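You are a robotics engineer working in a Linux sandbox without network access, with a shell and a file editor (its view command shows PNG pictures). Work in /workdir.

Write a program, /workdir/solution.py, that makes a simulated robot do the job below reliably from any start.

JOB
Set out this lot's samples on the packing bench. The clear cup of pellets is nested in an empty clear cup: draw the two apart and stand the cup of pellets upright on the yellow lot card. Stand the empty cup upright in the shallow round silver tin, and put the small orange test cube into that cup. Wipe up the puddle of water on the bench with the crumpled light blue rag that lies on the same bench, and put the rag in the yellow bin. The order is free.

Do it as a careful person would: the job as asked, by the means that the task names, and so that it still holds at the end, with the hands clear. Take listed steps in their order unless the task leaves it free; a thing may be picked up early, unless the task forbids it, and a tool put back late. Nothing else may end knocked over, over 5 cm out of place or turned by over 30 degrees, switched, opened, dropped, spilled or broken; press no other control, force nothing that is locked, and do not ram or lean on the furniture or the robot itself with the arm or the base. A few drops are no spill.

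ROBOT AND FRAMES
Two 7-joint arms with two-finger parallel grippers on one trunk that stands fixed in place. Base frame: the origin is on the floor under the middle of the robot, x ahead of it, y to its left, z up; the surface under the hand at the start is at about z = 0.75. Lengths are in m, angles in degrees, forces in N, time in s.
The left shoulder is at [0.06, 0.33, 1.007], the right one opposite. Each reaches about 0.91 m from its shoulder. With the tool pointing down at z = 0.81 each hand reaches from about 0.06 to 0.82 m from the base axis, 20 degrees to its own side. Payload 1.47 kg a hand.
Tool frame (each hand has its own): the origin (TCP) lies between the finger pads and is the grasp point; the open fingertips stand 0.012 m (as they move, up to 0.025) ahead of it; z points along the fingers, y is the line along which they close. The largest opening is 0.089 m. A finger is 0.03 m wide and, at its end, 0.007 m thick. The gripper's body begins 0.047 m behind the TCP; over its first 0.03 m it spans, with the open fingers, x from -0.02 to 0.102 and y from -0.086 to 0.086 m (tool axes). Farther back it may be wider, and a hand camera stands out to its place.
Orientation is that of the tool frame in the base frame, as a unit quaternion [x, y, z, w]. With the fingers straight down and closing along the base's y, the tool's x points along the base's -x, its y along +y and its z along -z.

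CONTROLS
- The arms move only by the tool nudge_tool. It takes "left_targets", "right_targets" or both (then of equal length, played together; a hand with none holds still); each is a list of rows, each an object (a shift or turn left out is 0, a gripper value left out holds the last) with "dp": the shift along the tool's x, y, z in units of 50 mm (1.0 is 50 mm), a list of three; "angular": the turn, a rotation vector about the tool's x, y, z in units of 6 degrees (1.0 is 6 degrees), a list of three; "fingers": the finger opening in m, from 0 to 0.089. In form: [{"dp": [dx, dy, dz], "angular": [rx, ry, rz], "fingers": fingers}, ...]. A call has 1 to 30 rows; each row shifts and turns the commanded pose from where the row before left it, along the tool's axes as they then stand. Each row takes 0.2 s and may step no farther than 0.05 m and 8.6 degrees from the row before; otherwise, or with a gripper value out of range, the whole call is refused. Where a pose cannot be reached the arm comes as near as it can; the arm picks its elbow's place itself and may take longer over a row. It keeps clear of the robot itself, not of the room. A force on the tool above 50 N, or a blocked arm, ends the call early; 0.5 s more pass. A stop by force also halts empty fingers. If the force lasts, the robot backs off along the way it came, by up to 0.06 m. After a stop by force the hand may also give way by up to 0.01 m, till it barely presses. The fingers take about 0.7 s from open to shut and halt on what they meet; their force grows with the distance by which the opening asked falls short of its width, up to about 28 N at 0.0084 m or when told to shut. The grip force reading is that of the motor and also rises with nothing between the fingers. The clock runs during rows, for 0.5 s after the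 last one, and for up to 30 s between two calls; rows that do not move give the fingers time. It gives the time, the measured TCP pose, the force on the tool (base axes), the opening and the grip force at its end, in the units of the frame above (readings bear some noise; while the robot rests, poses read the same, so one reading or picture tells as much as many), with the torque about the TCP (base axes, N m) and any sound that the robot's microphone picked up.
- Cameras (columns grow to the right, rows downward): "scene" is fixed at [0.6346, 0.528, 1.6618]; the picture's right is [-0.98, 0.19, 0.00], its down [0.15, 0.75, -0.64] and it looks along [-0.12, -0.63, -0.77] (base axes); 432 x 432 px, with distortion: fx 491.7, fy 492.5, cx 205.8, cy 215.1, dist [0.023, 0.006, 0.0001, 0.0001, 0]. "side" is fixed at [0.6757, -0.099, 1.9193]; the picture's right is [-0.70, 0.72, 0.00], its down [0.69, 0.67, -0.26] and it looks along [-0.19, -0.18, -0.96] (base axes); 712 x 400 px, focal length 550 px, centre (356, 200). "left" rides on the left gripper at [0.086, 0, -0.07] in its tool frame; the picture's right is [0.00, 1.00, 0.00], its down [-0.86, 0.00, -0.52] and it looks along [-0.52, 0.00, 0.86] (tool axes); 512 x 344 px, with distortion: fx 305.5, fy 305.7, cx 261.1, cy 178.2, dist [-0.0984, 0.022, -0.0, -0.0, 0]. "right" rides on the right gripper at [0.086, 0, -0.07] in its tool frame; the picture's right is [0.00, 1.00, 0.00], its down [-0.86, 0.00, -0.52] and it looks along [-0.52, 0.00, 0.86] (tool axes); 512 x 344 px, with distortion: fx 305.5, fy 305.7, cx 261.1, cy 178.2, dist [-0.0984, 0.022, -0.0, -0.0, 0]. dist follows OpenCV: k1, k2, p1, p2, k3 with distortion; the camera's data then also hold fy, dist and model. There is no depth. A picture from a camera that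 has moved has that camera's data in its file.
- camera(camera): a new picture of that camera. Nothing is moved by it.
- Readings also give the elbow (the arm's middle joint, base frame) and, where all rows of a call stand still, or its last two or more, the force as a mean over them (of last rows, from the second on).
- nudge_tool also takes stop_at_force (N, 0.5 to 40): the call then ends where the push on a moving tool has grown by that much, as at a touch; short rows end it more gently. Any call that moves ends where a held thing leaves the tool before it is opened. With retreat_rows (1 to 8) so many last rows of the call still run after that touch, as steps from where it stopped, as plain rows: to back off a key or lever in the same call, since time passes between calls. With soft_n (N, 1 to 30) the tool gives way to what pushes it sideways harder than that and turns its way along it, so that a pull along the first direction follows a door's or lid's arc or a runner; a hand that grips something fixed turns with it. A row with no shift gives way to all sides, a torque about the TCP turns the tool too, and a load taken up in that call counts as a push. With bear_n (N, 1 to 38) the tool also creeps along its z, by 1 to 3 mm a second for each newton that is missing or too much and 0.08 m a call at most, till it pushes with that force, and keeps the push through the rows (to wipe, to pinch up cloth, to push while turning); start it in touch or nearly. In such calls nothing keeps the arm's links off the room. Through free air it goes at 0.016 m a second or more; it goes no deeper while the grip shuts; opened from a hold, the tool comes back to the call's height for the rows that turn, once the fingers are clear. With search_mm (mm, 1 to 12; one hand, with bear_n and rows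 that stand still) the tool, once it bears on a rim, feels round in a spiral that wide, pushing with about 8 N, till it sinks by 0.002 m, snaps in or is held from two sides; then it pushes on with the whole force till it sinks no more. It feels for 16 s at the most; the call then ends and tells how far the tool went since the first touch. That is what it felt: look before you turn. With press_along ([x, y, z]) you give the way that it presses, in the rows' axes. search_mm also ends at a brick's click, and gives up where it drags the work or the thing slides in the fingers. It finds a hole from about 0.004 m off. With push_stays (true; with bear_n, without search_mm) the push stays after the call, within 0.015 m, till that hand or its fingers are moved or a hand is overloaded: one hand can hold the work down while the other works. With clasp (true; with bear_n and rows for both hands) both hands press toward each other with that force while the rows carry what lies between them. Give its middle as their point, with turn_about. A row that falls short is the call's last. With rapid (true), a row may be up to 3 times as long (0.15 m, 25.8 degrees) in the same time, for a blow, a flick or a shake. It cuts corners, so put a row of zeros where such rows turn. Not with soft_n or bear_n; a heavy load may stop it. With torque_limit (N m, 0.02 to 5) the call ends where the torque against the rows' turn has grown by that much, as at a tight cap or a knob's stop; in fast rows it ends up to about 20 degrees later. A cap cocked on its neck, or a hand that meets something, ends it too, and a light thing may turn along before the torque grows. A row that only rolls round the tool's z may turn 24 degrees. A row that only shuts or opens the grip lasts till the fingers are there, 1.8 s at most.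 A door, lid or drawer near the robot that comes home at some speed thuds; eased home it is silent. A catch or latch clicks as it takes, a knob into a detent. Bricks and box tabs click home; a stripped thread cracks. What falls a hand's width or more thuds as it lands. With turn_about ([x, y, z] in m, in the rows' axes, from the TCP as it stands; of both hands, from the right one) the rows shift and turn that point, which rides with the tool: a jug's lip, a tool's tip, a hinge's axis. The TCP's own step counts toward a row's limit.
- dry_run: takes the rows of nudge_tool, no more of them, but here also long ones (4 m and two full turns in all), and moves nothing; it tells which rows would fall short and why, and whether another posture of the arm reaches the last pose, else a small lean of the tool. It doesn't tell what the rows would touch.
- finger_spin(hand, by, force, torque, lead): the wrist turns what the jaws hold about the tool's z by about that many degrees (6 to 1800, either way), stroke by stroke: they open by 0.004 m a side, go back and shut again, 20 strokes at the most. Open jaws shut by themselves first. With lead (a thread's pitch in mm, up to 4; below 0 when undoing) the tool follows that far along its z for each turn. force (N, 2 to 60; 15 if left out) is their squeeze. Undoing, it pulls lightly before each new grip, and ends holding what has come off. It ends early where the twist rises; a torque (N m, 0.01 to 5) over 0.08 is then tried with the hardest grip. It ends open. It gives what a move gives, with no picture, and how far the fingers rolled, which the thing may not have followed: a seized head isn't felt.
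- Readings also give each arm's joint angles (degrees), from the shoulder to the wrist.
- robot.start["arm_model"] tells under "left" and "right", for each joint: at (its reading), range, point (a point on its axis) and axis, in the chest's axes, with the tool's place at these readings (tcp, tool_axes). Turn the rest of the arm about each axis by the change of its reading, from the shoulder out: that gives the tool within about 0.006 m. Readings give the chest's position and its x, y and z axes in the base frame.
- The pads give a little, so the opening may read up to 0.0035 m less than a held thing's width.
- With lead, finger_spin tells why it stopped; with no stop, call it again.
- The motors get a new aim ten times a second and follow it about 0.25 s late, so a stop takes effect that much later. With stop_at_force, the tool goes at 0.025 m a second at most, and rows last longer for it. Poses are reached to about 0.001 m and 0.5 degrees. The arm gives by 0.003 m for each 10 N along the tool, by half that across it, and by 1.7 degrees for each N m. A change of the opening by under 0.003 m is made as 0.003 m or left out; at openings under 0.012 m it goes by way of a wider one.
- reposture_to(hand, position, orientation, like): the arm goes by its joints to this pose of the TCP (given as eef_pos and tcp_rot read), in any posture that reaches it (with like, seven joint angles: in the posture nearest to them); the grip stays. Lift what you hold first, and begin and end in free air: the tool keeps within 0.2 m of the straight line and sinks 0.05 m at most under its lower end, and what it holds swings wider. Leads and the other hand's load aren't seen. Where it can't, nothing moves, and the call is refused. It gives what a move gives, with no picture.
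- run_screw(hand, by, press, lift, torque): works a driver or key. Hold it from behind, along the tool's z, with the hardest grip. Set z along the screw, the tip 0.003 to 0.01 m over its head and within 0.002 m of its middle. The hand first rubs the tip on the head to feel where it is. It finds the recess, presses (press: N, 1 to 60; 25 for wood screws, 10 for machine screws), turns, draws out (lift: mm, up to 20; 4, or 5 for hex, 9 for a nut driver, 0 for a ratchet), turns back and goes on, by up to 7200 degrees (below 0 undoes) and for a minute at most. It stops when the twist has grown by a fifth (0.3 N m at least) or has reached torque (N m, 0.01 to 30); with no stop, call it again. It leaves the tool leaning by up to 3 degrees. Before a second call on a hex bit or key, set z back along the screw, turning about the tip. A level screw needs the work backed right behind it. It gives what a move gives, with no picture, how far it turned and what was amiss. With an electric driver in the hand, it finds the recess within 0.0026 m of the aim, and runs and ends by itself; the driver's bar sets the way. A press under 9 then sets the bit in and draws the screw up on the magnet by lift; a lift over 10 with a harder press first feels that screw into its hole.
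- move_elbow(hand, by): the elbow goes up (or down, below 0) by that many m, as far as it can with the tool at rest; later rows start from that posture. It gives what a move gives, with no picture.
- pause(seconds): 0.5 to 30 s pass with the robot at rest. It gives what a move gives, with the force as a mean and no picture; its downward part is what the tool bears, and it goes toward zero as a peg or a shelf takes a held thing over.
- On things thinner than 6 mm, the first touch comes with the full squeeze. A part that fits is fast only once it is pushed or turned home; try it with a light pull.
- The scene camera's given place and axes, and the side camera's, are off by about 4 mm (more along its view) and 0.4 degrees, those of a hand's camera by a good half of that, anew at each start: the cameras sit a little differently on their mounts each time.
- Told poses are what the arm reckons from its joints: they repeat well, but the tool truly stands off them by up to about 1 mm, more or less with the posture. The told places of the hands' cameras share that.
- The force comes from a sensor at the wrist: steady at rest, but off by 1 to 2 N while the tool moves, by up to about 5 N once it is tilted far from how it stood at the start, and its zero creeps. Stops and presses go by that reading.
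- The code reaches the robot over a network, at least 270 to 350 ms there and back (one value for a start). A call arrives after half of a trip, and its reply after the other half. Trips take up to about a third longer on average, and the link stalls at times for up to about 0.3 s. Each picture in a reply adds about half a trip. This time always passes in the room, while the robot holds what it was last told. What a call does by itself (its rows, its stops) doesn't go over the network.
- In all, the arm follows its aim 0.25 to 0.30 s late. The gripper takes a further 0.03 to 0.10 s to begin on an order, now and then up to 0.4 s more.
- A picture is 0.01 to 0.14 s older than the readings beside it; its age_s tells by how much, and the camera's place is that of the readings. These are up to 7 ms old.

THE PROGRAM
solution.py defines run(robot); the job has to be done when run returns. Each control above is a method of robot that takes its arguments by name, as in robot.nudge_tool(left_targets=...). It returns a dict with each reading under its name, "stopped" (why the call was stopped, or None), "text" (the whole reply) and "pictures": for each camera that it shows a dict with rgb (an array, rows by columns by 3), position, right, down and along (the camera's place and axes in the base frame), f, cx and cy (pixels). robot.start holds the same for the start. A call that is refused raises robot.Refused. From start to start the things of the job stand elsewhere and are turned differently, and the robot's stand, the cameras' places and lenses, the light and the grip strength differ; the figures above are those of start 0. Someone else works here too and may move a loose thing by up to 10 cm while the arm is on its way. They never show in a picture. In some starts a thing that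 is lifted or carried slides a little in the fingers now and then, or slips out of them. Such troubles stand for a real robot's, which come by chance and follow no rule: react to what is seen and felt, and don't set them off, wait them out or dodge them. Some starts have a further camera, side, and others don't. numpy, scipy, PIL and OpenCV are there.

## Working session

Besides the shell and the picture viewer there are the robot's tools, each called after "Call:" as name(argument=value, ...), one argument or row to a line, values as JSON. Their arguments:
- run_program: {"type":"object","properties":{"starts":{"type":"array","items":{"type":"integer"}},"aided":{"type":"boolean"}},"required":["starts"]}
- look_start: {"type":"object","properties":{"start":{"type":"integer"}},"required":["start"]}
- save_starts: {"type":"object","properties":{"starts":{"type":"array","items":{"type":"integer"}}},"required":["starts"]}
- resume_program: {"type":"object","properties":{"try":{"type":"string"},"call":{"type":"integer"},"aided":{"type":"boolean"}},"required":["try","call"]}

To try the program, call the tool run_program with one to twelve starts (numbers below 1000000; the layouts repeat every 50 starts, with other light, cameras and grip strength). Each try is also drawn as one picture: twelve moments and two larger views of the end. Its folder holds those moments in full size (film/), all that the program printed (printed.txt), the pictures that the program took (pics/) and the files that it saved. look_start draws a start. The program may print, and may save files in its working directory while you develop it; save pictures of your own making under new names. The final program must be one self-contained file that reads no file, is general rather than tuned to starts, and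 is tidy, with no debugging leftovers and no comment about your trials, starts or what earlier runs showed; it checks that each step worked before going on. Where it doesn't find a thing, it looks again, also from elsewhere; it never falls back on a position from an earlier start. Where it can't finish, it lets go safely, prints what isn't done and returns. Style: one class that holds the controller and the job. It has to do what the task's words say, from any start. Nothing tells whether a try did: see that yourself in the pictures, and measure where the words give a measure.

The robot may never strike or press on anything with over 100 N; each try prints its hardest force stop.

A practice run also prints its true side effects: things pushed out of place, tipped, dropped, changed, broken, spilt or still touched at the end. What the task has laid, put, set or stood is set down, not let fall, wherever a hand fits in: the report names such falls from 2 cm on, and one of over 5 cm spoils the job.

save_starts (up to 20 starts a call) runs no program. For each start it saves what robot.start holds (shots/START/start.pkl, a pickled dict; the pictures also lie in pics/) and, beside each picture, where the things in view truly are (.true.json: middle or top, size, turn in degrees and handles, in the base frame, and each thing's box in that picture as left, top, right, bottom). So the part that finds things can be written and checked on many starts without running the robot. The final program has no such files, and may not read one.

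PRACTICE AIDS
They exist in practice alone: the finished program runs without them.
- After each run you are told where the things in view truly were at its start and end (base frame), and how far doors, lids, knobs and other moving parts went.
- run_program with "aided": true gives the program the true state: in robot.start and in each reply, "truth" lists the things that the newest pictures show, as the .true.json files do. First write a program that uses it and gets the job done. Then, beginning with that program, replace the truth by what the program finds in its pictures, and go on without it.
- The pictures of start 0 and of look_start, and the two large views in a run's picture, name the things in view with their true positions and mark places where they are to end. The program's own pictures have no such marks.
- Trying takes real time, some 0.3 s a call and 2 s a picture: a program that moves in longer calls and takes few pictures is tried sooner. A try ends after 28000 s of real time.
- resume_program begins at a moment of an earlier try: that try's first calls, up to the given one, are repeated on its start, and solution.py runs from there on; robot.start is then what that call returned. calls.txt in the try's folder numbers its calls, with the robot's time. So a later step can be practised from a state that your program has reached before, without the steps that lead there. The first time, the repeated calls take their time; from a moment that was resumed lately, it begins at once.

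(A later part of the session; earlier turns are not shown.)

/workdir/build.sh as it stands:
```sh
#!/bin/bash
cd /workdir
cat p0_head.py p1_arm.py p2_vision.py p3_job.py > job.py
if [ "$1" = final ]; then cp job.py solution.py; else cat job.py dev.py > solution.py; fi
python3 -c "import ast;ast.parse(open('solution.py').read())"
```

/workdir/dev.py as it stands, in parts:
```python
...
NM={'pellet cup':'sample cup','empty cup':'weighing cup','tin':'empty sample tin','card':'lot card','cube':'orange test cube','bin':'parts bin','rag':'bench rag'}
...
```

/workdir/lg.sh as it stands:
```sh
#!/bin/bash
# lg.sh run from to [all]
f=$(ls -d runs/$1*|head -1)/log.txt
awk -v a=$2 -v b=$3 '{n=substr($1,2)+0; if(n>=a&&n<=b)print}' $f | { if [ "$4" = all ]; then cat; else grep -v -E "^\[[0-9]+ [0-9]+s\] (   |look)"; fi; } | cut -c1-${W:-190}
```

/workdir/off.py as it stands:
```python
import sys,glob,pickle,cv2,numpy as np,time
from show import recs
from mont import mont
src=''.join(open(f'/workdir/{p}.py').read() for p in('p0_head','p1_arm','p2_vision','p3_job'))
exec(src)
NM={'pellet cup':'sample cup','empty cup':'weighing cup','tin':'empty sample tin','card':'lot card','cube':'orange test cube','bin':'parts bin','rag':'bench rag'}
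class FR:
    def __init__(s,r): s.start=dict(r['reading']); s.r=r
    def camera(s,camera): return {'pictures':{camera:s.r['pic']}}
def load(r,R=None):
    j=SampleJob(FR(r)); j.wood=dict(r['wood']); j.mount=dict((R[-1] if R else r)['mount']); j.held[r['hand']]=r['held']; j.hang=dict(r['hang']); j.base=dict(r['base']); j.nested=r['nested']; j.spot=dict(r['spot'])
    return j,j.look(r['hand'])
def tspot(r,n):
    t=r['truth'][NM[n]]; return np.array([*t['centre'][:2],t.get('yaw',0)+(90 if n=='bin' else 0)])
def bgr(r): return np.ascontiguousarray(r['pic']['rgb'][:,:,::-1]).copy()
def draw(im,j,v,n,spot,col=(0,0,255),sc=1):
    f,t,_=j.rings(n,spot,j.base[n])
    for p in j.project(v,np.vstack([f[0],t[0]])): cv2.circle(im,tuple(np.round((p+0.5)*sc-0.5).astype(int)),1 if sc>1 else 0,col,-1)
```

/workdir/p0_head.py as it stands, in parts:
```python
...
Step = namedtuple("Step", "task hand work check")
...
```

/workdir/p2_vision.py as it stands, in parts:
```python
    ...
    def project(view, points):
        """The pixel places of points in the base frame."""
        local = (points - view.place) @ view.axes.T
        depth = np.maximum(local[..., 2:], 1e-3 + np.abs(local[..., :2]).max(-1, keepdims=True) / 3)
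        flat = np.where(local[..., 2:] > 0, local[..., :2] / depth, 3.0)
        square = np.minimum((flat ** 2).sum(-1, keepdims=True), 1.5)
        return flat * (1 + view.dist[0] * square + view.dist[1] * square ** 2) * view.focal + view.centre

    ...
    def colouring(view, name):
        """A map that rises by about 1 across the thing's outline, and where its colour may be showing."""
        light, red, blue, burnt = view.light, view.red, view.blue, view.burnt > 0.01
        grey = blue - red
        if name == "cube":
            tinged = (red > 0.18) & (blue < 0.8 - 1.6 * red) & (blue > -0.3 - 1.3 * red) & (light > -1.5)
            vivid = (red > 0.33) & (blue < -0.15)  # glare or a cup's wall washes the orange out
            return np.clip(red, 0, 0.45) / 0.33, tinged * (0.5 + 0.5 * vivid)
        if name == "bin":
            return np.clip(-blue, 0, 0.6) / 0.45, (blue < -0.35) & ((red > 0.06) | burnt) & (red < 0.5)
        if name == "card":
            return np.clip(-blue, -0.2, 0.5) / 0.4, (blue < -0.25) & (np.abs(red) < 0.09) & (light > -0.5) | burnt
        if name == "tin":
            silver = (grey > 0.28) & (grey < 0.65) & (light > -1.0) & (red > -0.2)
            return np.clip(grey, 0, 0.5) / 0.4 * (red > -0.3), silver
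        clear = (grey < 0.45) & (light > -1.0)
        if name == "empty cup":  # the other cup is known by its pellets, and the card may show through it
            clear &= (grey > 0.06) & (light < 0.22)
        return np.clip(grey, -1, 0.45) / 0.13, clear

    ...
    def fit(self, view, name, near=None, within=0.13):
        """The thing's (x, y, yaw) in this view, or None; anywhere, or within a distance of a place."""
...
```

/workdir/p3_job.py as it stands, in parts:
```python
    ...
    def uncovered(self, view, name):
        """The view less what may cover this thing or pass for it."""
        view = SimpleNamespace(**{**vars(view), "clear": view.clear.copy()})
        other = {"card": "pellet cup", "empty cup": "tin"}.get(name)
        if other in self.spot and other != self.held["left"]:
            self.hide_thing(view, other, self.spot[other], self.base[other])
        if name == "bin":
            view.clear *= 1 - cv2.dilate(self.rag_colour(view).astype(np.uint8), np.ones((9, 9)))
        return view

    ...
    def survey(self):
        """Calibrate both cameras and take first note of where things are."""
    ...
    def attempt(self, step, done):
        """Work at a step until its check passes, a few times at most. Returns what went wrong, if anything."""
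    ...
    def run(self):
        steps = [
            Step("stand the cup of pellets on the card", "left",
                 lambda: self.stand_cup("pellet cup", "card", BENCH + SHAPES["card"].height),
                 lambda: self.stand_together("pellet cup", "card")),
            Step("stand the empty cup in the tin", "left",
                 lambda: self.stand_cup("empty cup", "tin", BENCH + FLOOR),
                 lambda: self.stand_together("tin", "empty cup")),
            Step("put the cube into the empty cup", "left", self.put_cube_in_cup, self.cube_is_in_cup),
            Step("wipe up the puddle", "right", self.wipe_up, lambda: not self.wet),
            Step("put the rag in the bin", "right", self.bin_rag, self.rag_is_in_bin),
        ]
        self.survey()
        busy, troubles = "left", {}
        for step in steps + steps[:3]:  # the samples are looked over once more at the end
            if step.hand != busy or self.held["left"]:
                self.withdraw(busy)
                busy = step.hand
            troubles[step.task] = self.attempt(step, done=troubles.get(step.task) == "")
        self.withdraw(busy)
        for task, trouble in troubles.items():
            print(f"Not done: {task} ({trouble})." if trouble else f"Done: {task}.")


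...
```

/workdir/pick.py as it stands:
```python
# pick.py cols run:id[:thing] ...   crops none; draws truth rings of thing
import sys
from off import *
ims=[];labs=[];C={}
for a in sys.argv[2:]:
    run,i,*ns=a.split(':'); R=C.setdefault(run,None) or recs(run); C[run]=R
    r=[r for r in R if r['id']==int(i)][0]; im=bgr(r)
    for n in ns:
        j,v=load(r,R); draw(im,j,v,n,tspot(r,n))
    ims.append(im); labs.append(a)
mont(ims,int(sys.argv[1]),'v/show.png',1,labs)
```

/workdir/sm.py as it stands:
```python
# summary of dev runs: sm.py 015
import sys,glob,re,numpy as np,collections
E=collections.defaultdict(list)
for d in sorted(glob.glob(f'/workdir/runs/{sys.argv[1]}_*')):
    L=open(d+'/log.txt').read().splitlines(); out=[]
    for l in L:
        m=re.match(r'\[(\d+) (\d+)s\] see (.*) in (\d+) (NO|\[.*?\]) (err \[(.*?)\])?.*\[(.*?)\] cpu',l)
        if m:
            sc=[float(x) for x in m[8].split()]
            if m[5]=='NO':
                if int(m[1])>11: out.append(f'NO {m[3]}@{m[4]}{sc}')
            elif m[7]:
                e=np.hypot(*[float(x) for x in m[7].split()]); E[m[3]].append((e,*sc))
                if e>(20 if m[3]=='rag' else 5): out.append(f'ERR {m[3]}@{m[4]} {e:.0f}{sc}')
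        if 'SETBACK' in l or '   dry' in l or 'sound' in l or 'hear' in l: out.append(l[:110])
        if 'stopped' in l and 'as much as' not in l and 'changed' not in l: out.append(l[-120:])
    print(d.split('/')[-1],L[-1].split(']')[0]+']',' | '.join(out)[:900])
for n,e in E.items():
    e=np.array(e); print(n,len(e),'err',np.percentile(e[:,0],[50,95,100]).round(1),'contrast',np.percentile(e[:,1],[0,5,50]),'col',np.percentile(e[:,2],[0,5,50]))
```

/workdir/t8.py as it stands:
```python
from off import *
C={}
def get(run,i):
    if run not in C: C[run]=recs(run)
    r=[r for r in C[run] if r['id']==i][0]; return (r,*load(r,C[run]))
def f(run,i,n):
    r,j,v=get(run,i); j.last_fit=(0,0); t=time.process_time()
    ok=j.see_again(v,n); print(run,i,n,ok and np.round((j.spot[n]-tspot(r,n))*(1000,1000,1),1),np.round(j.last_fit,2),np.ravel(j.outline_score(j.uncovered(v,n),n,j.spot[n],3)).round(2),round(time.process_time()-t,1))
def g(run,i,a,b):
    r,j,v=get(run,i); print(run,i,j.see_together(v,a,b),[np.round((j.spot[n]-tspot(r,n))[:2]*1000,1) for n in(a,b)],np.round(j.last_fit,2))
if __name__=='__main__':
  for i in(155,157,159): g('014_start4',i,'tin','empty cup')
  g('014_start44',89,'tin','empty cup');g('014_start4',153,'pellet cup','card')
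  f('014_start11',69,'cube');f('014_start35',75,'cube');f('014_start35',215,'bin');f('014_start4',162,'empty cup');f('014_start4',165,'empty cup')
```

```bash
cd /workdir && python3 - <<'E'
from t8 import *
for i in(3,5):
    r,j,v=get('016_start52',i); 
    R=C['016_start52']; t=[x for x in R if NM['cube'] in x['truth']][0]['truth'][NM['cube']]
    p=j.project(v,np.array([*t['centre'][:2],0.77])).round().astype(int); x,y=p; print(i,p)
    if 0<=y<344 and 0<=x<512: print([round(float(m[y-2:y+3,x-2:x+3].mean()),2) for m in (v.red,v.blue,v.light)],r['pic']['rgb'][y,x])
E
python3 pick.py 2 016_start52:3 016_start52:5 016_start15:74 016_start44:42
```

```text
3 [252  88]
[0.72, -0.3, -0.38] [253 137  68]
5 [410 -29]
```

View /workdir/v/show.png

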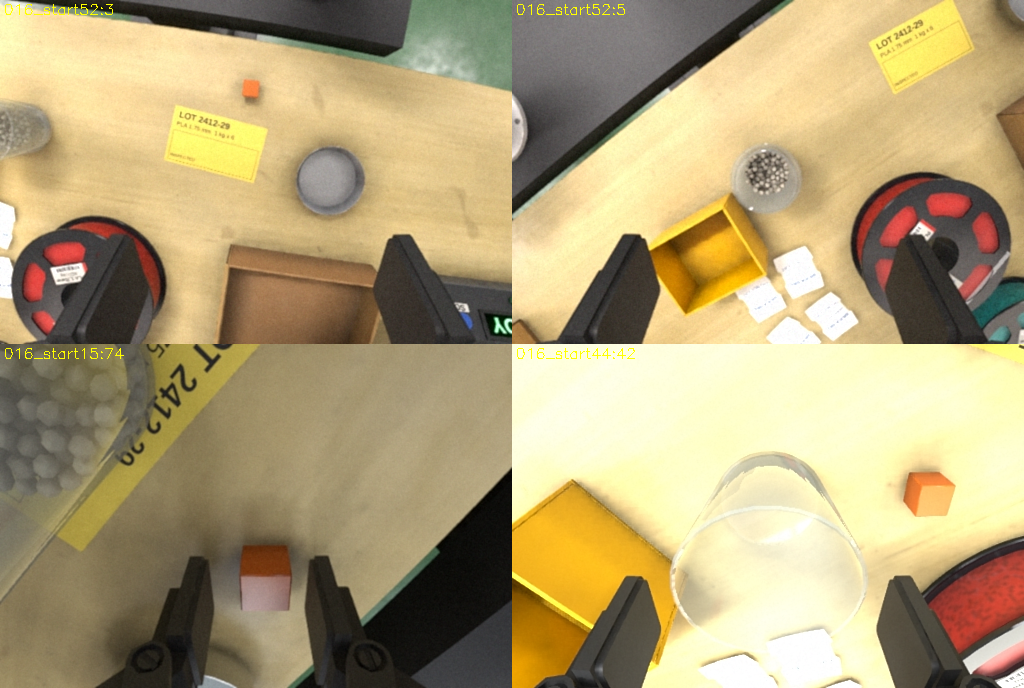

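```bash
cd /workdir && python3 - <<'E'
s=open('p2_vision.py').read()
a=s.index("            tinged = (red > 0.18)"); b=s.index('        if name == "bin":\n            return np.clip(-blue')
s=s[:a]+'''            reddish = (red > 0.18) & (blue > -0.3 - 1.3 * red) & (light > -1.5)
            vivid, washed_out = (red > 0.33) & (blue < -0.15), blue < 0.8 - 1.6 * red  # by glare or a cup's wall
            return np.clip(red, 0, 0.45) / 0.33, reddish * np.maximum(vivid, 0.5 * washed_out)
'''+s[b:]
open('p2_vision.py','w').write(s)
s=open('p3_job.py').read()
s=s.replace('''        self.survey()
        busy, troubles = "left", {}
''','''        trouble = self.attempt(Step("look over the bench", "left", self.survey, lambda: True), done=False)
        if trouble:
            print(f"Nothing is done: the bench could not be looked over ({trouble}).")
            return
        busy, troubles = "left", {}
''')
open('p3_job.py','w').write(s)
E
./build.sh; python3 - <<'E'
from t8 import *
r,j,v=get('016_start52',3); print(j.fit(v,'cube'),j.last_fit)
for i in (70,88): f('015_start11',i,'cube')
E
```

```text
[0.2535 0.269  1.9   ] (np.float64(0.9521647938898784), np.float64(0.9761838912963867))
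015_start11 70 cube [ -1.    2.3 -88.2] [0.81 0.66] [0.81 0.66] 0.3
015_start11 88 cube [ -0.5   2.3 -88.8] [0.84 0.72] [0.84 0.72] 0.2
```

Call:
run_program(
  starts=[21,22,23,24,25,26,27,28,29,30],
)

```text
start 21: the program ran to its end; ended at 321 s after 154 calls; force stops 0; side effects: none; picture: runs/017_start21/film.png
truly, at the start (base frame, m): sample cup middle [0.4, -0.13, 0.799], turned -90.0 degrees; lot card middle [0.346, 0.066, 0.75], turned -84.0 degrees; weighing cup middle [0.4, -0.13, 0.79], turned -90.0 degrees; empty sample tin middle [0.388, 0.404, 0.761], turned 104.0 degrees; orange test cube middle [0.295, 0.215, 0.76], turned -78.0 degrees; bench rag middle [0.748, -0.529, 0.759], its own corners [[0.711, -0.478, 0.751], [0.692, -0.554, 0.751], [0.793, -0.566, 0.751], [0.804, -0.526, 0.752]], 33% lying open; parts bin middle [0.408, -0.258, 0.787], turned -2.0 degrees; desiccant sachet middle [0.55, -0.18, 0.753]; desiccant sachet middle [0.55, -0.25, 0.753]
truly, at the end (base frame, m): sample cup middle [0.346, 0.066, 0.796], turned -75.0 degrees; lot card middle [0.346, 0.066, 0.75], turned -84.0 degrees; weighing cup middle [0.389, 0.402, 0.794], turned -104.0 degrees; empty sample tin middle [0.388, 0.404, 0.761], turned 104.0 degrees; orange test cube middle [0.389, 0.402, 0.768], turned -59.0 degrees; bench rag middle [0.404, -0.267, 0.769], its own corners [[0.419, -0.222, 0.754], [0.417, -0.22, 0.754], [0.378, -0.308, 0.762], [0.416, -0.304, 0.754]], 29% lying open; parts bin middle [0.409, -0.258, 0.787], turned -2.0 degrees; code scanner scan button middle [0.55, 0.49, 0.829], slid to -0.0 (shut 0.0, open 0.005); desiccant carton middle [0.45, -0.705, 0.842], turned -93.0 degrees; mailer box middle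 [0.625, 0.28, 0.783], turned -90.0 degrees; desiccant sachet middle [0.55, -0.25, 0.753]
truly, parts that move: code scanner scan button slides from 0 (shut) to 5 (open) mm: -0 at the start, -0 to -0 on the way, -0 at the end; mailer box lid turns from 0 (shut) to 150 (open) degrees: 115 at the start, 110 to 115 on the way, 115 at the end; mailer box lid turns from 0 (shut) to 150 (open) degrees: 110 at the start, 110 to 110 on the way, 110 at the end; mailer box lid turns from 0 (shut) to 150 (open) degrees: 110.3 at the start, 110.3 to 110.3 on the way, 110.3 at the end
Done: stand the cup of pellets on the card.
Done: stand the empty cup in the tin.
Done: put the cube into the empty cup.
Done: wipe up the puddle.
Done: put the rag in the bin.

start 22: the program ran to its end; ended at 319 s after 154 calls; force stops 0; side effects: none; picture: runs/017_start22/film.png
truly, at the start (base frame, m): sample cup middle [0.45, -0.13, 0.799], turned -90.0 degrees; lot card middle [0.456, -0.013, 0.75], turned -90.0 degrees; weighing cup middle [0.45, -0.13, 0.79], turned -90.0 degrees; empty sample tin middle [0.467, 0.295, 0.761], turned 39.0 degrees; orange test cube middle [0.478, 0.16, 0.76], turned -74.0 degrees; bench rag middle [0.798, -0.529, 0.759], its own corners [[0.761, -0.478, 0.751], [0.742, -0.554, 0.751], [0.843, -0.566, 0.751], [0.854, -0.526, 0.752]], 33% lying open; parts bin middle [0.439, -0.268, 0.787], turned 174.0 degrees; bagged spool middle [0.66, -0.01, 0.781], turned -70.0 degrees; desiccant sachet middle [0.6, -0.25, 0.753]; desiccant sachet middle [0.6, -0.18, 0.753]
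truly, at the end (base frame, m): sample cup middle [0.456, -0.014, 0.796], turned -90.0 degrees; lot card middle [0.456, -0.013, 0.75], turned -90.0 degrees; weighing cup middle [0.468, 0.294, 0.794], turned -54.0 degrees; empty sample tin middle [0.467, 0.295, 0.761], turned 39.0 degrees; orange test cube middle [0.469, 0.295, 0.768], turned -85.0 degrees; bench rag middle [0.418, -0.271, 0.772], its own corners [[0.446, -0.227, 0.754], [0.425, -0.225, 0.754], [0.408, -0.299, 0.754], [0.439, -0.297, 0.754]], 30% lying open; parts bin middle [0.439, -0.268, 0.787], turned 175.0 degrees; desiccant carton middle [0.5, -0.705, 0.842], turned -93.0 degrees
truly, parts that move: mailer box lid turns from 0 (shut) to 150 (open) degrees: 115 at the start, 110 to 115 on the way, 115 at the end; mailer box tuck flap turns from 90 (shut) to 0 (open) degrees: -0 at the start, -0 to -0 on the way, -0 at the end; code scanner scan button slides from 0 (shut) to 5 (open) mm: -0 at the start, -0 to -0 on the way, -0 at the end; mailer box lid turns from 0 (shut) to 150 (open) degrees: 110.3 at the start, 110.3 to 110.3 on the way, 110.3 at the end; mailer box lid turns from 0 (shut) to 150 (open) degrees: 110 at the start, 110 to 110 on the way, 110 at the end
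Done: stand the cup of pellets on the card.
Done: stand the empty cup in the tin.
Done: put the cube into the empty cup.
Done: wipe up the puddle.
Done: put the rag in the bin.

start 23: the program ran to its end; ended at 296 s after 149 calls; force stops 0; side effects: none; picture: runs/017_start23/film.png
truly, at the start (base frame, m): sample cup middle [0.4, -0.08, 0.799], turned -90.0 degrees; lot card middle [0.409, 0.123, 0.75], turned -81.0 degrees; weighing cup middle [0.4, -0.08, 0.79], turned -90.0 degrees; empty sample tin middle [0.346, 0.355, 0.761], turned 32.0 degrees; orange test cube middle [0.274, 0.201, 0.76], turned -75.0 degrees; bench rag middle [0.748, -0.479, 0.759], its own corners [[0.711, -0.428, 0.751], [0.692, -0.504, 0.751], [0.793, -0.516, 0.751], [0.804, -0.476, 0.752]], 33% lying open; parts bin middle [0.335, -0.222, 0.787], turned 58.0 degrees; desiccant sachet middle [0.55, -0.2, 0.753]; desiccant sachet middle [0.55, -0.13, 0.753]; bagged spool middle [0.61, 0.04, 0.781], turned -70.0 degrees; desiccant sachet middle [0.64, -0.2, 0.753]; desiccant sachet middle [0.64, -0.13, 0.753]
truly, at the end (base frame, m): sample cup middle [0.41, 0.122, 0.796], turned -60.0 degrees; lot card middle [0.409, 0.123, 0.75], turned -81.0 degrees; weighing cup middle [0.347, 0.354, 0.794], turned -30.0 degrees; empty sample tin middle [0.346, 0.355, 0.761], turned 32.0 degrees; orange test cube middle [0.345, 0.354, 0.768], turned -75.0 degrees; bench rag middle [0.334, -0.223, 0.768], its own corners [[0.285, -0.204, 0.754], [0.309, -0.202, 0.754], [0.368, -0.249, 0.757], [0.35, -0.232, 0.754]], 29% lying open; parts bin middle [0.335, -0.222, 0.787], turned 58.0 degrees; desiccant carton middle [0.45, -0.655, 0.842], turned -93.0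 degrees; code scanner scan button middle [0.55, 0.54, 0.829], slid to -0.0 (shut 0.0, open 0.005); mailer box middle [0.625, 0.33, 0.783], turned -90.0 degrees
truly, parts that move: code scanner scan button slides from 0 (shut) to 5 (open) mm: -0 at the start, -0 to -0 on the way, -0 at the end; mailer box lid turns from 0 (shut) to 150 (open) degrees: 115 at the start, 110 to 115 on the way, 115 at the end; code scanner power switch turns from 0 (shut) to 50 (open) degrees: 50 at the start, 50 to 50 on the way, 50 at the end; mailer box lid turns from 0 (shut) to 150 (open) degrees: 110 at the start, 110 to 110 on the way, 110 at the end; mailer box lid turns from 0 (shut) to 150 (open) degrees: 110.3 at the start, 110.3 to 110.3 on the way, 110.3 at the end
Done: stand the cup of pellets on the card.
Done: stand the empty cup in the tin.
Done: put the cube into the empty cup.
Done: wipe up the puddle.
Done: put the rag in the bin.

start 24: the program ran to its end; ended at 334 s after 162 calls; force stops 0; side effects: none; picture: runs/017_start24/film.png
truly, at the start (base frame, m): sample cup middle [0.4, -0.13, 0.799], turned -90.0 degrees; lot card middle [0.353, 0.032, 0.75], turned -91.0 degrees; weighing cup middle [0.4, -0.13, 0.79], turned -90.0 degrees; empty sample tin middle [0.428, 0.196, 0.761], turned -5.0 degrees; orange test cube middle [0.264, -0.016, 0.76], turned 13.0 degrees; bench rag middle [0.748, -0.529, 0.759], its own corners [[0.711, -0.478, 0.751], [0.692, -0.554, 0.751], [0.793, -0.566, 0.751], [0.804, -0.526, 0.752]], 33% lying open; parts bin middle [0.316, -0.261, 0.787], turned 68.0 degrees; bagged spool middle [0.61, -0.01, 0.781], turned -70.0 degrees; mailer box lid middle [0.773, 0.28, 0.918], turned to 115.0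 degrees (shut 0.0, open 150.0)
truly, at the end (base frame, m): sample cup middle [0.353, 0.031, 0.796], turned -75.0 degrees; lot card middle [0.353, 0.032, 0.75], turned -91.0 degrees; weighing cup middle [0.427, 0.196, 0.794], turned -60.0 degrees; empty sample tin middle [0.428, 0.196, 0.761], turned -5.0 degrees; orange test cube middle [0.427, 0.195, 0.768], turned 5.0 degrees; bench rag middle [0.321, -0.26, 0.767], its own corners [[0.298, -0.234, 0.768], [0.287, -0.223, 0.758], [0.351, -0.281, 0.754], [0.341, -0.258, 0.773]], 26% lying open; parts bin middle [0.316, -0.262, 0.787], turned 69.0 degrees; desiccant carton middle [0.45, -0.705, 0.842], turned -93.0 degrees; mailer box middle [0.625, 0.28, 0.783], turned -90.0 degrees; desiccant sachet middle [0.55, -0.25, 0.753]
truly, parts that move: mailer box lid turns from 0 (shut) to 150 (open) degrees: 115 at the start, 110 to 115 on the way, 115 at the end; code scanner scan button slides from 0 (shut) to 5 (open) mm: -0 at the start, -0 to -0 on the way, -0 at the end; mailer box lid turns from 0 (shut) to 150 (open) degrees: 110 at the start, 110 to 110 on the way, 110 at the end; mailer box lid turns from 0 (shut) to 150 (open) degrees: 110.3 at the start, 110.3 to 110.3 on the way, 110.3 at the end
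[69 122s] SETBACK the cube is no longer between the fingers
Done: stand the cup of pellets on the card.
Done: stand the empty cup in the tin.
Done: put the cube into the empty cup.
Done: wipe up the puddle.
Done: put the rag in the bin.

start 25: the program ran to its end; ended at 300 s after 150 calls; force stops 0; side effects: none; picture: runs/017_start25/film.png
truly, at the start (base frame, m): sample cup middle [0.4, -0.08, 0.799], turned -90.0 degrees; lot card middle [0.372, 0.082, 0.75], turned 143.0 degrees; weighing cup middle [0.4, -0.08, 0.79], turned -90.0 degrees; empty sample tin middle [0.295, 0.246, 0.761], turned -122.0 degrees; orange test cube middle [0.259, 0.083, 0.76], turned 85.0 degrees; bench rag middle [0.748, -0.479, 0.759], its own corners [[0.711, -0.428, 0.751], [0.692, -0.504, 0.751], [0.793, -0.516, 0.751], [0.804, -0.476, 0.752]], 33% lying open; parts bin middle [0.405, -0.211, 0.787], turned -100.0 degrees; desiccant sachet middle [0.55, -0.2, 0.753]; bagged spool middle [0.61, 0.04, 0.781], turned -70.0 degrees
truly, at the end (base frame, m): sample cup middle [0.371, 0.082, 0.796], turned -81.0 degrees; lot card middle [0.372, 0.082, 0.75], turned 143.0 degrees; weighing cup middle [0.295, 0.243, 0.794], turned -45.0 degrees; empty sample tin middle [0.295, 0.246, 0.761], turned -122.0 degrees; orange test cube middle [0.298, 0.24, 0.768], turned 85.0 degrees; bench rag middle [0.411, -0.215, 0.765], its own corners [[0.381, -0.169, 0.754], [0.382, -0.217, 0.754], [0.463, -0.204, 0.763], [0.45, -0.212, 0.758]], 34% lying open; parts bin middle [0.405, -0.211, 0.787], turned -100.0 degrees; desiccant carton middle [0.45, -0.655, 0.842], turned -93.0 degrees; mailer box middle [0.625, 0.33, 0.783], turned -90.0 degrees
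truly, parts that move: code scanner scan button slides from 0 (shut) to 5 (open) mm: -0 at the start, -0 to -0 on the way, -0 at the end; mailer box lid turns from 0 (shut) to 150 (open) degrees: 110 at the start, 110 to 110 on the way, 110 at the end; mailer box lid turns from 0 (shut) to 150 (open) degrees: 110.3 at the start, 110.3 to 110.3 on the way, 110.3 at the end; mailer box lid turns from 0 (shut) to 150 (open) degrees: 110 at the start, 110 to 110 on the way, 110 at the end
Done: stand the cup of pellets on the card.
Done: stand the empty cup in the tin.
Done: put the cube into the empty cup.
Done: wipe up the puddle.
Done: put the rag in the bin.

start 26: the program ran to its end; ended at 346 s after 157 calls; force stops 0; side effects: none; picture: runs/017_start26/film.png
truly, at the start (base frame, m): sample cup middle [0.45, -0.13, 0.799], turned -90.0 degrees; lot card middle [0.454, 0.03, 0.75], turned 81.0 degrees; weighing cup middle [0.45, -0.13, 0.79], turned -90.0 degrees; empty sample tin middle [0.493, 0.277, 0.761], turned -96.0 degrees; orange test cube middle [0.444, 0.138, 0.76], turned 151.0 degrees; bench rag middle [0.798, -0.529, 0.759], its own corners [[0.761, -0.478, 0.751], [0.742, -0.554, 0.751], [0.843, -0.566, 0.751], [0.854, -0.526, 0.752]], 33% lying open; parts bin middle [0.413, -0.273, 0.787], turned -23.0 degrees; desiccant sachet middle [0.6, -0.25, 0.753]; bagged spool middle [0.66, -0.01, 0.781], turned -70.0 degrees; desiccant sachet middle [0.6, -0.18, 0.753]; desiccant sachet middle [0.69, -0.25, 0.753]; mailer box middle [0.675, 0.28, 0.783], turned -90.0 degrees; desiccant sachet middle [0.69, -0.18, 0.753]; mailer box lid middle [0.823, 0.28, 0.918], turned to 115.0 degrees (shut 0.0, open 150.0); desiccant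 carton middle [0.5, -0.705, 0.842], turned -93.0 degrees; mailer box tuck flap middle [0.885, 0.28, 1.037], turned to -0.0 degrees (shut 90.0, open 0.0)
truly, at the end (base frame, m): sample cup middle [0.455, 0.029, 0.796], turned -86.0 degrees; lot card middle [0.454, 0.03, 0.75], turned 81.0 degrees; weighing cup middle [0.493, 0.276, 0.794], turned -57.0 degrees; empty sample tin middle [0.493, 0.277, 0.761], turned -96.0 degrees; orange test cube middle [0.493, 0.274, 0.768], turned -90.0 degrees; bench rag middle [0.412, -0.267, 0.764], its own corners [[0.458, -0.243, 0.754], [0.427, -0.24, 0.754], [0.38, -0.307, 0.754], [0.416, -0.298, 0.755]], 38% lying open; parts bin middle [0.412, -0.273, 0.787], turned -23.0 degrees; code scanner scan button middle [0.6, 0.49, 0.829], slid to -0.0 (shut 0.0, open 0.005); desiccant carton middle [0.5, -0.705, 0.842], turned -93.0 degrees
truly, parts that move: mailer box lid turns from 0 (shut) to 150 (open) degrees: 115 at the start, 110 to 115 on the way, 115 at the end; mailer box tuck flap turns from 90 (shut) to 0 (open) degrees: -0 at the start, -0 to -0 on the way, -0 at the end; code scanner scan button slides from 0 (shut) to 5 (open) mm: -0 at the start, -0 to -0 on the way, -0 at the end; code scanner power switch turns from 0 (shut) to 50 (open) degrees: 50 at the start, 50 to 50 on the way, 50 at the end; mailer box lid turns from 0 (shut) to 150 (open) degrees: 110.3 at the start, 110.3 to 110.3 on the way, 110.3 at the end; mailer box lid turns from 0 (shut) to 150 (open) degrees: 110 at the start, 110 to 110 on the way, 110 at the end
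Done: stand the cup of pellets on the card.
Done: stand the empty cup in the tin.
Done: put the cube into the empty cup.
Done: wipe up the puddle.
Done: put the rag in the bin.

start 27: the program ran to its end; ended at 317 s after 153 calls; force stops 0; side effects: none; picture: runs/017_start27/film.png
truly, at the start (base frame, m): sample cup middle [0.35, -0.03, 0.799], turned -90.0 degrees; lot card middle [0.344, 0.099, 0.75], turned -74.0 degrees; weighing cup middle [0.35, -0.03, 0.79], turned -90.0 degrees; empty sample tin middle [0.298, 0.49, 0.761], turned -9.0 degrees; orange test cube middle [0.219, 0.119, 0.76], turned -151.0 degrees; bench rag middle [0.698, -0.429, 0.759], its own corners [[0.661, -0.378, 0.751], [0.642, -0.454, 0.751], [0.744, -0.466, 0.751], [0.754, -0.426, 0.752]], 33% lying open; parts bin middle [0.267, -0.17, 0.787], turned -31.0 degrees; bagged spool middle [0.56, 0.09, 0.781], turned -70.0 degrees; mailer box middle [0.575, 0.38, 0.783], turned -90.0 degrees; desiccant sachet middle [0.5, -0.15, 0.753]; desiccant sachet middle [0.5, -0.08, 0.753]; mailer box lid middle [0.723, 0.38, 0.918], turned to 115.0 degrees (shut 0.0, open 150.0); mailer box tuck flap middle [0.785, 0.38, 1.037], turned to -0.0 degrees (shut 90.0, open 0.0); desiccant sachet middle [0.59, -0.15, 0.753]; desiccant sachet middle [0.59, -0.08, 0.753]
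truly, at the end (base frame, m): sample cup middle [0.344, 0.099, 0.796], turned -79.0 degrees; lot card middle [0.344, 0.099, 0.75], turned -74.0 degrees; weighing cup middle [0.299, 0.488, 0.794], turned -6.0 degrees; empty sample tin middle [0.298, 0.49, 0.761], turned -10.0 degrees; orange test cube middle [0.297, 0.487, 0.768], turned -135.0 degrees; bench rag middle [0.264, -0.179, 0.765], its own corners [[0.233, -0.164, 0.754], [0.264, -0.122, 0.754], [0.224, -0.187, 0.754], [0.283, -0.221, 0.754]], 34% lying open; parts bin middle [0.266, -0.169, 0.787], turned -31.0 degrees; desiccant carton middle [0.4, -0.605, 0.842], turned -93.0 degrees; mailer box middle [0.575, 0.38, 0.783], turned -90.0 degrees; mailer box middle [0.725, -0.651, 1.113], turned -90.0 degrees; mailer box lid middle [0.723, 0.38, 0.918], turned to 115.0 degrees (shut 0.0, open 150.0); mailer box middle [0.725, -0.646, 1.179], turned -90.0 degrees; mailer box middle [0.725, -0.662, 1.047], turned -90.0 degrees; mailer box tuck flap middle [0.785, 0.38, 1.037], turned to -0.0 degrees (shut 90.0, open 0.0); mailer box middle [0.725, -0.667, 0.981], turned -90.0 degrees
truly, parts that move: mailer box lid turns from 0 (shut) to 150 (open) degrees: 115 at the start, 110 to 115 on the way, 115 at the end; mailer box tuck flap turns from 90 (shut) to 0 (open) degrees: -0 at the start, -0 to -0 on the way, -0 at the end; code scanner scan button slides from 0 (shut) to 5 (open) mm: -0 at the start, -0 to -0 on the way, -0 at the end; code scanner power switch turns from 0 (shut) to 50 (open) degrees: 50 at the start, 50 to 50 on the way, 50 at the end; mailer box lid turns from 0 (shut) to 150 (open) degrees: 110 at the start, 110 to 110 on the way, 110 at the end; mailer box lid turns from 0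 (shut) to 150 (open) degrees: 110.3 at the start, 110.3 to 110.3 on the way, 110.3 at the end
Done: stand the cup of pellets on the card.
Done: stand the empty cup in the tin.
Done: put the cube into the empty cup.
Done: wipe up the puddle.
Done: put the rag in the bin.

start 28: the program ran to its end; ended at 313 s after 153 calls; force stops 0; side effects: none; picture: runs/017_start28/film.png
truly, at the start (base frame, m): sample cup middle [0.4, -0.08, 0.799], turned -90.0 degrees; lot card middle [0.391, 0.057, 0.75], turned -109.0 degrees; weighing cup middle [0.4, -0.08, 0.79], turned -90.0 degrees; empty sample tin middle [0.451, 0.31, 0.761], turned 83.0 degrees; orange test cube middle [0.495, 0.196, 0.76], turned -168.0 degrees; bench rag middle [0.748, -0.479, 0.759], its own corners [[0.711, -0.428, 0.751], [0.692, -0.504, 0.751], [0.793, -0.516, 0.751], [0.804, -0.476, 0.752]], 33% lying open; parts bin middle [0.302, -0.248, 0.787], turned 165.0 degrees; bagged spool middle [0.61, 0.04, 0.781], turned -70.0 degrees; desiccant sachet middle [0.55, -0.2, 0.753]; desiccant sachet middle [0.55, -0.13, 0.753]
truly, at the end (base frame, m): sample cup middle [0.391, 0.057, 0.796], turned -75.0 degrees; lot card middle [0.391, 0.057, 0.75], turned -109.0 degrees; weighing cup middle [0.451, 0.308, 0.794], turned -31.0 degrees; empty sample tin middle [0.451, 0.31, 0.761], turned 83.0 degrees; orange test cube middle [0.449, 0.308, 0.768], turned -165.0 degrees; bench rag middle [0.303, -0.247, 0.767], its own corners [[0.331, -0.237, 0.76], [0.332, -0.216, 0.754], [0.27, -0.297, 0.754], [0.31, -0.285, 0.754]], 31% lying open; parts bin middle [0.3, -0.248, 0.787], turned 165.0 degrees; desiccant carton middle [0.45, -0.655, 0.842], turned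 -93.0 degrees; code scanner scan button middle [0.55, 0.54, 0.829], slid to -0.0 (shut 0.0, open 0.005); mailer box middle [0.625, 0.33, 0.783], turned -90.0 degrees
truly, parts that move: code scanner scan button slides from 0 (shut) to 5 (open) mm: -0 at the start, -0 to -0 on the way, -0 at the end; mailer box lid turns from 0 (shut) to 150 (open) degrees: 115 at the start, 110 to 115 on the way, 115 at the end; mailer box tuck flap turns from 90 (shut) to 0 (open) degrees: -0 at the start, -0 to -0 on the way, -0 at the end; code scanner power switch turns from 0 (shut) to 50 (open) degrees: 50 at the start, 50 to 50 on the way, 50 at the end; mailer box lid turns from 0 (shut) to 150 (open) degrees: 110 at the start, 110 to 110 on the way, 110 at the end; mailer box lid turns from 0 (shut) to 150 (open) degrees: 110.3 at the start, 110.3 to 110.3 on the way, 110.3 at the end
Done: stand the cup of pellets on the card.
Done: stand the empty cup in the tin.
Done: put the cube into the empty cup.
Done: wipe up the puddle.
Done: put the rag in the bin.

start 29: the program ran to its end; ended at 327 s after 156 calls; force stops 0; side effects: none; picture: runs/017_start29/film.png
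truly, at the start (base frame, m): sample cup middle [0.4, -0.08, 0.799], turned -90.0 degrees; lot card middle [0.332, 0.169, 0.75], turned 140.0 degrees; weighing cup middle [0.4, -0.08, 0.79], turned -90.0 degrees; empty sample tin middle [0.392, 0.386, 0.761], turned -127.0 degrees; orange test cube middle [0.308, 0.016, 0.76], turned -62.0 degrees; bench rag middle [0.748, -0.479, 0.759], its own corners [[0.711, -0.428, 0.751], [0.692, -0.504, 0.751], [0.793, -0.516, 0.751], [0.804, -0.476, 0.752]], 33% lying open; parts bin middle [0.424, -0.228, 0.787], turned -40.0 degrees; desiccant sachet middle [0.55, -0.2, 0.753]; desiccant sachet middle [0.55, -0.13, 0.753]; desiccant sachet middle [0.64, -0.2, 0.753]; desiccant sachet middle [0.64, -0.13, 0.753]; bagged spool middle [0.61, 0.04, 0.781], turned -70.0 degrees
truly, at the end (base frame, m): sample cup middle [0.333, 0.169, 0.796], turned -60.0 degrees; lot card middle [0.332, 0.169, 0.75], turned 140.0 degrees; weighing cup middle [0.392, 0.387, 0.794], turned -31.0 degrees; empty sample tin middle [0.392, 0.386, 0.761], turned -127.0 degrees; orange test cube middle [0.393, 0.388, 0.768], turned -76.0 degrees; bench rag middle [0.415, -0.209, 0.769], its own corners [[0.444, -0.199, 0.76], [0.45, -0.192, 0.754], [0.388, -0.253, 0.754], [0.383, -0.203, 0.755]], 25% lying open; parts bin middle [0.423, -0.227, 0.787], turned -40.0 degrees; desiccant carton middle [0.45, -0.655, 0.842], turned -93.0 degrees; code scanner scan button middle [0.55, 0.54, 0.829], slid to -0.0 (shut 0.0, open 0.005); mailer box middle [0.625, 0.33, 0.783], turned -90.0 degrees
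truly, parts that move: code scanner scan button slides from 0 (shut) to 5 (open) mm: -0 at the start, -0 to -0 on the way, -0 at the end; mailer box lid turns from 0 (shut) to 150 (open) degrees: 115 at the start, 110 to 115 on the way, 115 at the end; code scanner power switch turns from 0 (shut) to 50 (open) degrees: 50 at the start, 50 to 50 on the way, 50 at the end; mailer box lid turns from 0 (shut) to 150 (open) degrees: 110 at the start, 110 to 110 on the way, 110 at the end; mailer box lid turns from 0 (shut) to 150 (open) degrees: 110.3 at the start, 110.3 to 110.3 on the way, 110.3 at the end
Done: stand the cup of pellets on the card.
Done: stand the empty cup in the tin.
Done: put the cube into the empty cup.
Done: wipe up the puddle.
Done: put the rag in the bin.

start 30: the program ran to its end; ended at 354 s after 168 calls; force stops 0; side effects: none; picture: runs/017_start30/film.png
truly, at the start (base frame, m): sample cup middle [0.4, -0.08, 0.799], turned -90.0 degrees; lot card middle [0.358, 0.043, 0.75], turned 164.0 degrees; weighing cup middle [0.4, -0.08, 0.79], turned -90.0 degrees; empty sample tin middle [0.309, 0.305, 0.761], turned -36.0 degrees; orange test cube middle [0.416, 0.256, 0.76], turned 86.0 degrees; bench rag middle [0.748, -0.479, 0.759], its own corners [[0.711, -0.428, 0.751], [0.692, -0.504, 0.751], [0.793, -0.516, 0.751], [0.804, -0.476, 0.752]], 33% lying open; parts bin middle [0.329, -0.212, 0.787], turned -34.0 degrees; desiccant sachet middle [0.55, -0.2, 0.753]; desiccant sachet middle [0.55, -0.13, 0.753]; bagged spool middle [0.61, 0.04, 0.781], turned -70.0 degrees; desiccant sachet middle [0.64, -0.2, 0.753]
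truly, at the end (base frame, m): sample cup middle [0.359, 0.043, 0.796], turned -75.0 degrees; lot card middle [0.358, 0.043, 0.75], turned 164.0 degrees; weighing cup middle [0.309, 0.305, 0.794], turned -45.0 degrees; empty sample tin middle [0.309, 0.305, 0.761], turned -36.0 degrees; orange test cube middle [0.31, 0.306, 0.768], turned 3.0 degrees; bench rag middle [0.316, -0.217, 0.766], its own corners [[0.369, -0.203, 0.754], [0.297, -0.197, 0.754], [0.292, -0.235, 0.754], [0.321, -0.232, 0.754]], 34% lying open; parts bin middle [0.328, -0.211, 0.787], turned -34.0 degrees; desiccant carton middle [0.45, -0.655, 0.842], turned -93.0 degrees; mailer box middle [0.625, 0.33, 0.783], turned -90.0 degrees
truly, parts that move: mailer box lid turns from 0 (shut) to 150 (open) degrees: 115 at the start, 110 to 115 on the way, 110 at the end; mailer box tuck flap turns from 90 (shut) to 0 (open) degrees: -0 at the start, -0 to -0 on the way, -0 at the end; code scanner scan button slides from 0 (shut) to 5 (open) mm: -0 at the start, -0 to -0 on the way, -0 at the end; mailer box lid turns from 0 (shut) to 150 (open) degrees: 110 at the start, 110 to 110 on the way, 110 at the end; mailer box lid turns from 0 (shut) to 150 (open) degrees: 110.3 at the start, 110.3 to 110.3 on the way, 110.3 at the end
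[72 129s] SETBACK the fingers did not close on the cube
Done: stand the cup of pellets on the card.
Done: stand the empty cup in the tin.
Done: put the cube into the empty cup.
Done: wipe up the puddle.
Done: put the rag in the bin.
```

```bash
cd /workdir; python3 sm.py 017 | cut -c1-300; ./lg.sh 017_start24 60 84 | cut -c1-150;  ./lg.sh 017_start30 62 86 all | cut -c1-150; grep -c "wet \[(" runs/017_*/log.txt | tr '\n' ' '; for s in 21 22 23 24 25 26 27 28 29 30; do grep "wet " runs/017_start$s/log.txt | tail -2 | cut -d']' -f2- | tr '\n' ' '; echo; done
```

```text
017_start21 [154 321s] 
017_start22 [154 318s] NO empty cup@151[0.45, 0.56]
017_start23 [149 296s] 
017_start24 [162 334s] [69 122s] SETBACK the cube is no longer between the fingers
017_start25 [150 300s] NO cube@69[0.74, 0.51]
017_start26 [157 346s] 
017_start27 [153 316s] 
017_start28 [153 313s] 
017_start29 [156 327s] 
017_start30 [168 354s] NO cube@70[0.0, 0.0] | [72 129s] SETBACK the fingers did not close on the cube | NO cube@77[0.0, 0.0]
[61 106s] see tin in 61 [0.4265 0.1955 0.    ]  [0.76 1.  ] cpu 0.0
[61 106s] see empty cup in 61 [0.426 0.195 0.   ]  [0.98 1.  ] cpu 0.0
[63 110s] see cube in 63 [ 0.263 -0.017 12.5  ]  [0.95 0.98] cpu 0.1
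[64 110s] turn cube [12.  0.]
[67 115s] see cube in 67 [ 0.2628 -0.0168 13.7   ]  [0.96 1.  ] cpu 0.3
[69 122s] see cube in 69 [ 0.266  -0.0895 17.6   ]  [0.93 0.89] cpu 0.3
[69 122s] SETBACK the cube is no longer between the fingers
[73 130s] see cube in 73 [ 0.2668 -0.0908 16.9   ]  [0.95 0.98] cpu 0.1
[74 130s] turn cube [17.  0.]
[77 136s] see cube in 77 [ 0.2663 -0.0905 18.1   ]  [0.96 1.  ] cpu 0.3
[79 142s] see cube in 79 [ 0.266  -0.0905 17.6   ]  [0.91 0.7 ] cpu 0.3
[83 151s] see tin in 83 [0.427  0.1952 0.    ]  [0.81 1.  ] cpu 0.0
[84 151s] turn tin [0. 0.]
[62 108s]    left 5  [0.4165, 0.2543, 0.9802] F [0.0, 0.2, -0.6] w 0.0889 g 0.1 q7 -166.5 ez 1.30  
[63 108s] look left find
[63 108s] see cube in 63 [ 0.4165  0.2558 -3.8   ]  [0.95 1.  ] cpu 0.1
[64 108s] turn cube [176.   0.]
[65 113s]    left 19  [0.4161, 0.2543, 0.94] F [0.3, 0.3, 0.3] w 0.0406 g 0.1 q7 -85.3 ez 1.30  
[66 118s]    left 19  [0.416, 0.2547, 0.8998] F [0.3, -0.1, 0.3] w 0.0406 g 0.0 q7 6.3 ez 1.30  
[67 119s]    left 1  [0.4161, 0.2553, 0.8762] F [0.1, 0.1, -0.1] w 0.0406 g 0.1 q7 6.5 ez 1.30  
[68 119s] look left close_in
[68 119s] see cube in 68 [ 0.4162  0.2545 -3.8   ]  [0.93 0.7 ] cpu 0.2
[69 125s]    left 23 {'stop_at_force': 2.0} [0.4164, 0.2552, 0.7867] F [0.1, -0.1, 0.2] w 0.0406 g 0.0 q7 8.6 ez 1.30  
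[70 125s] look left take
[70 125s] see cube in 70 NO  [0. 0.] cpu 0.3
[71 128s]    left 2  [0.4165, 0.2551, 0.7869] F [0.1, 0.0, 0.3] w 0.0113 g 0.2 q7 8.6 ez 1.30  
[72 129s]    left 2  [0.4165, 0.2551, 0.7869] F [0.0, -0.2, 0.4] w 0.0406 g 0.0 q7 8.6 ez 1.30  
[72 129s] SETBACK the fingers did not close on the cube
[74 133s]    left 5  [0.4163, 0.2546, 0.8996] F [0.1, 0.2, -0.1] w 0.0406 g 0.0 q7 6.3 ez 1.30  
[75 138s]    left 19  [0.4168, 0.2551, 0.9395] F [0.2, 0.3, -0.1] w 0.0406 g 0.0 q7 -85.4 ez 1.30  
[76 142s]    left 19  [0.4164, 0.2546, 0.9795] F [0.3, 0.1, -0.2] w 0.0406 g 0.0 q7 -166.9 ez 1.30  
[77 142s] look left find
[77 142s] see cube in 77 NO  [0 0] cpu 0.0
[77 142s] see cube in 77 [ 0.3322  0.2233 80.    ]  [0.95 0.99] cpu 1.0
[78 146s]    left 4  [0.3319, 0.2235, 0.9795] F [0.3, 0.0, -0.3] w 0.0406 g 0.2 q7 -164.9 ez 1.30  
[79 146s] look left find
[79 146s] see cube in 79 [ 0.3322  0.223  80.    ]  [0.95 1.  ] cpu 0.1
[80 146s] turn cube [92.  0.]
[81 152s]    left 21  [0.3324, 0.2234, 0.8999] F [0.1, 0.1, 0.0] w 0.0406 g 0.0 q7 -71.0 ez 1.28  
[82 153s]    left 1  [0.3315, 0.2239, 0.8751] F [-0.1, -0.1, 0.6] w 0.0406 g 0.0 q7 -70.9 ez 1.29  
[83 153s] look left close_in
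[83 153s] see cube in 83 [  0.331    0.2223 -10.6   ]  [0.95 0.99] cpu 0.2
[84 154s]    left 1  [0.3319, 0.2216, 0.8754] F [0.1, -0.1, 0.2] w 0.0406 g 0.0 q7 -70.6 ez 1.29  
[85 160s]    left 23 {'stop_at_force': 2.0} [0.3312, 0.2217, 0.786] F [0.0, 0.2, 0.4] w 0.0406 g 0.0 q7 -69.4 ez 1.30  
[86 160s] look left take
[86 160s] see cube in 86 [ 0.331  0.221 80.   ]  [0.9  0.73] cpu 0.2
runs/017_start21/log.txt:4 runs/017_start22/log.txt:2 runs/017_start23/log.txt:3 runs/017_start24/log.txt:4 runs/017_start25/log.txt:4 runs/017_start26/log.txt:4 runs/017_start27/log.txt:4 runs/017_start28/log.txt:4 runs/017_start29/log.txt:4 runs/017_start30/log.txt:4  wet []  wet [] 
 wet []  wet [] 
 wet []  wet [] 
 wet []  wet [] 
 wet []  wet [] 
 wet []  wet [] 
 wet []  wet [] 
 wet []  wet [] 
 wet []  wet [] 
 wet []  wet [] 
```

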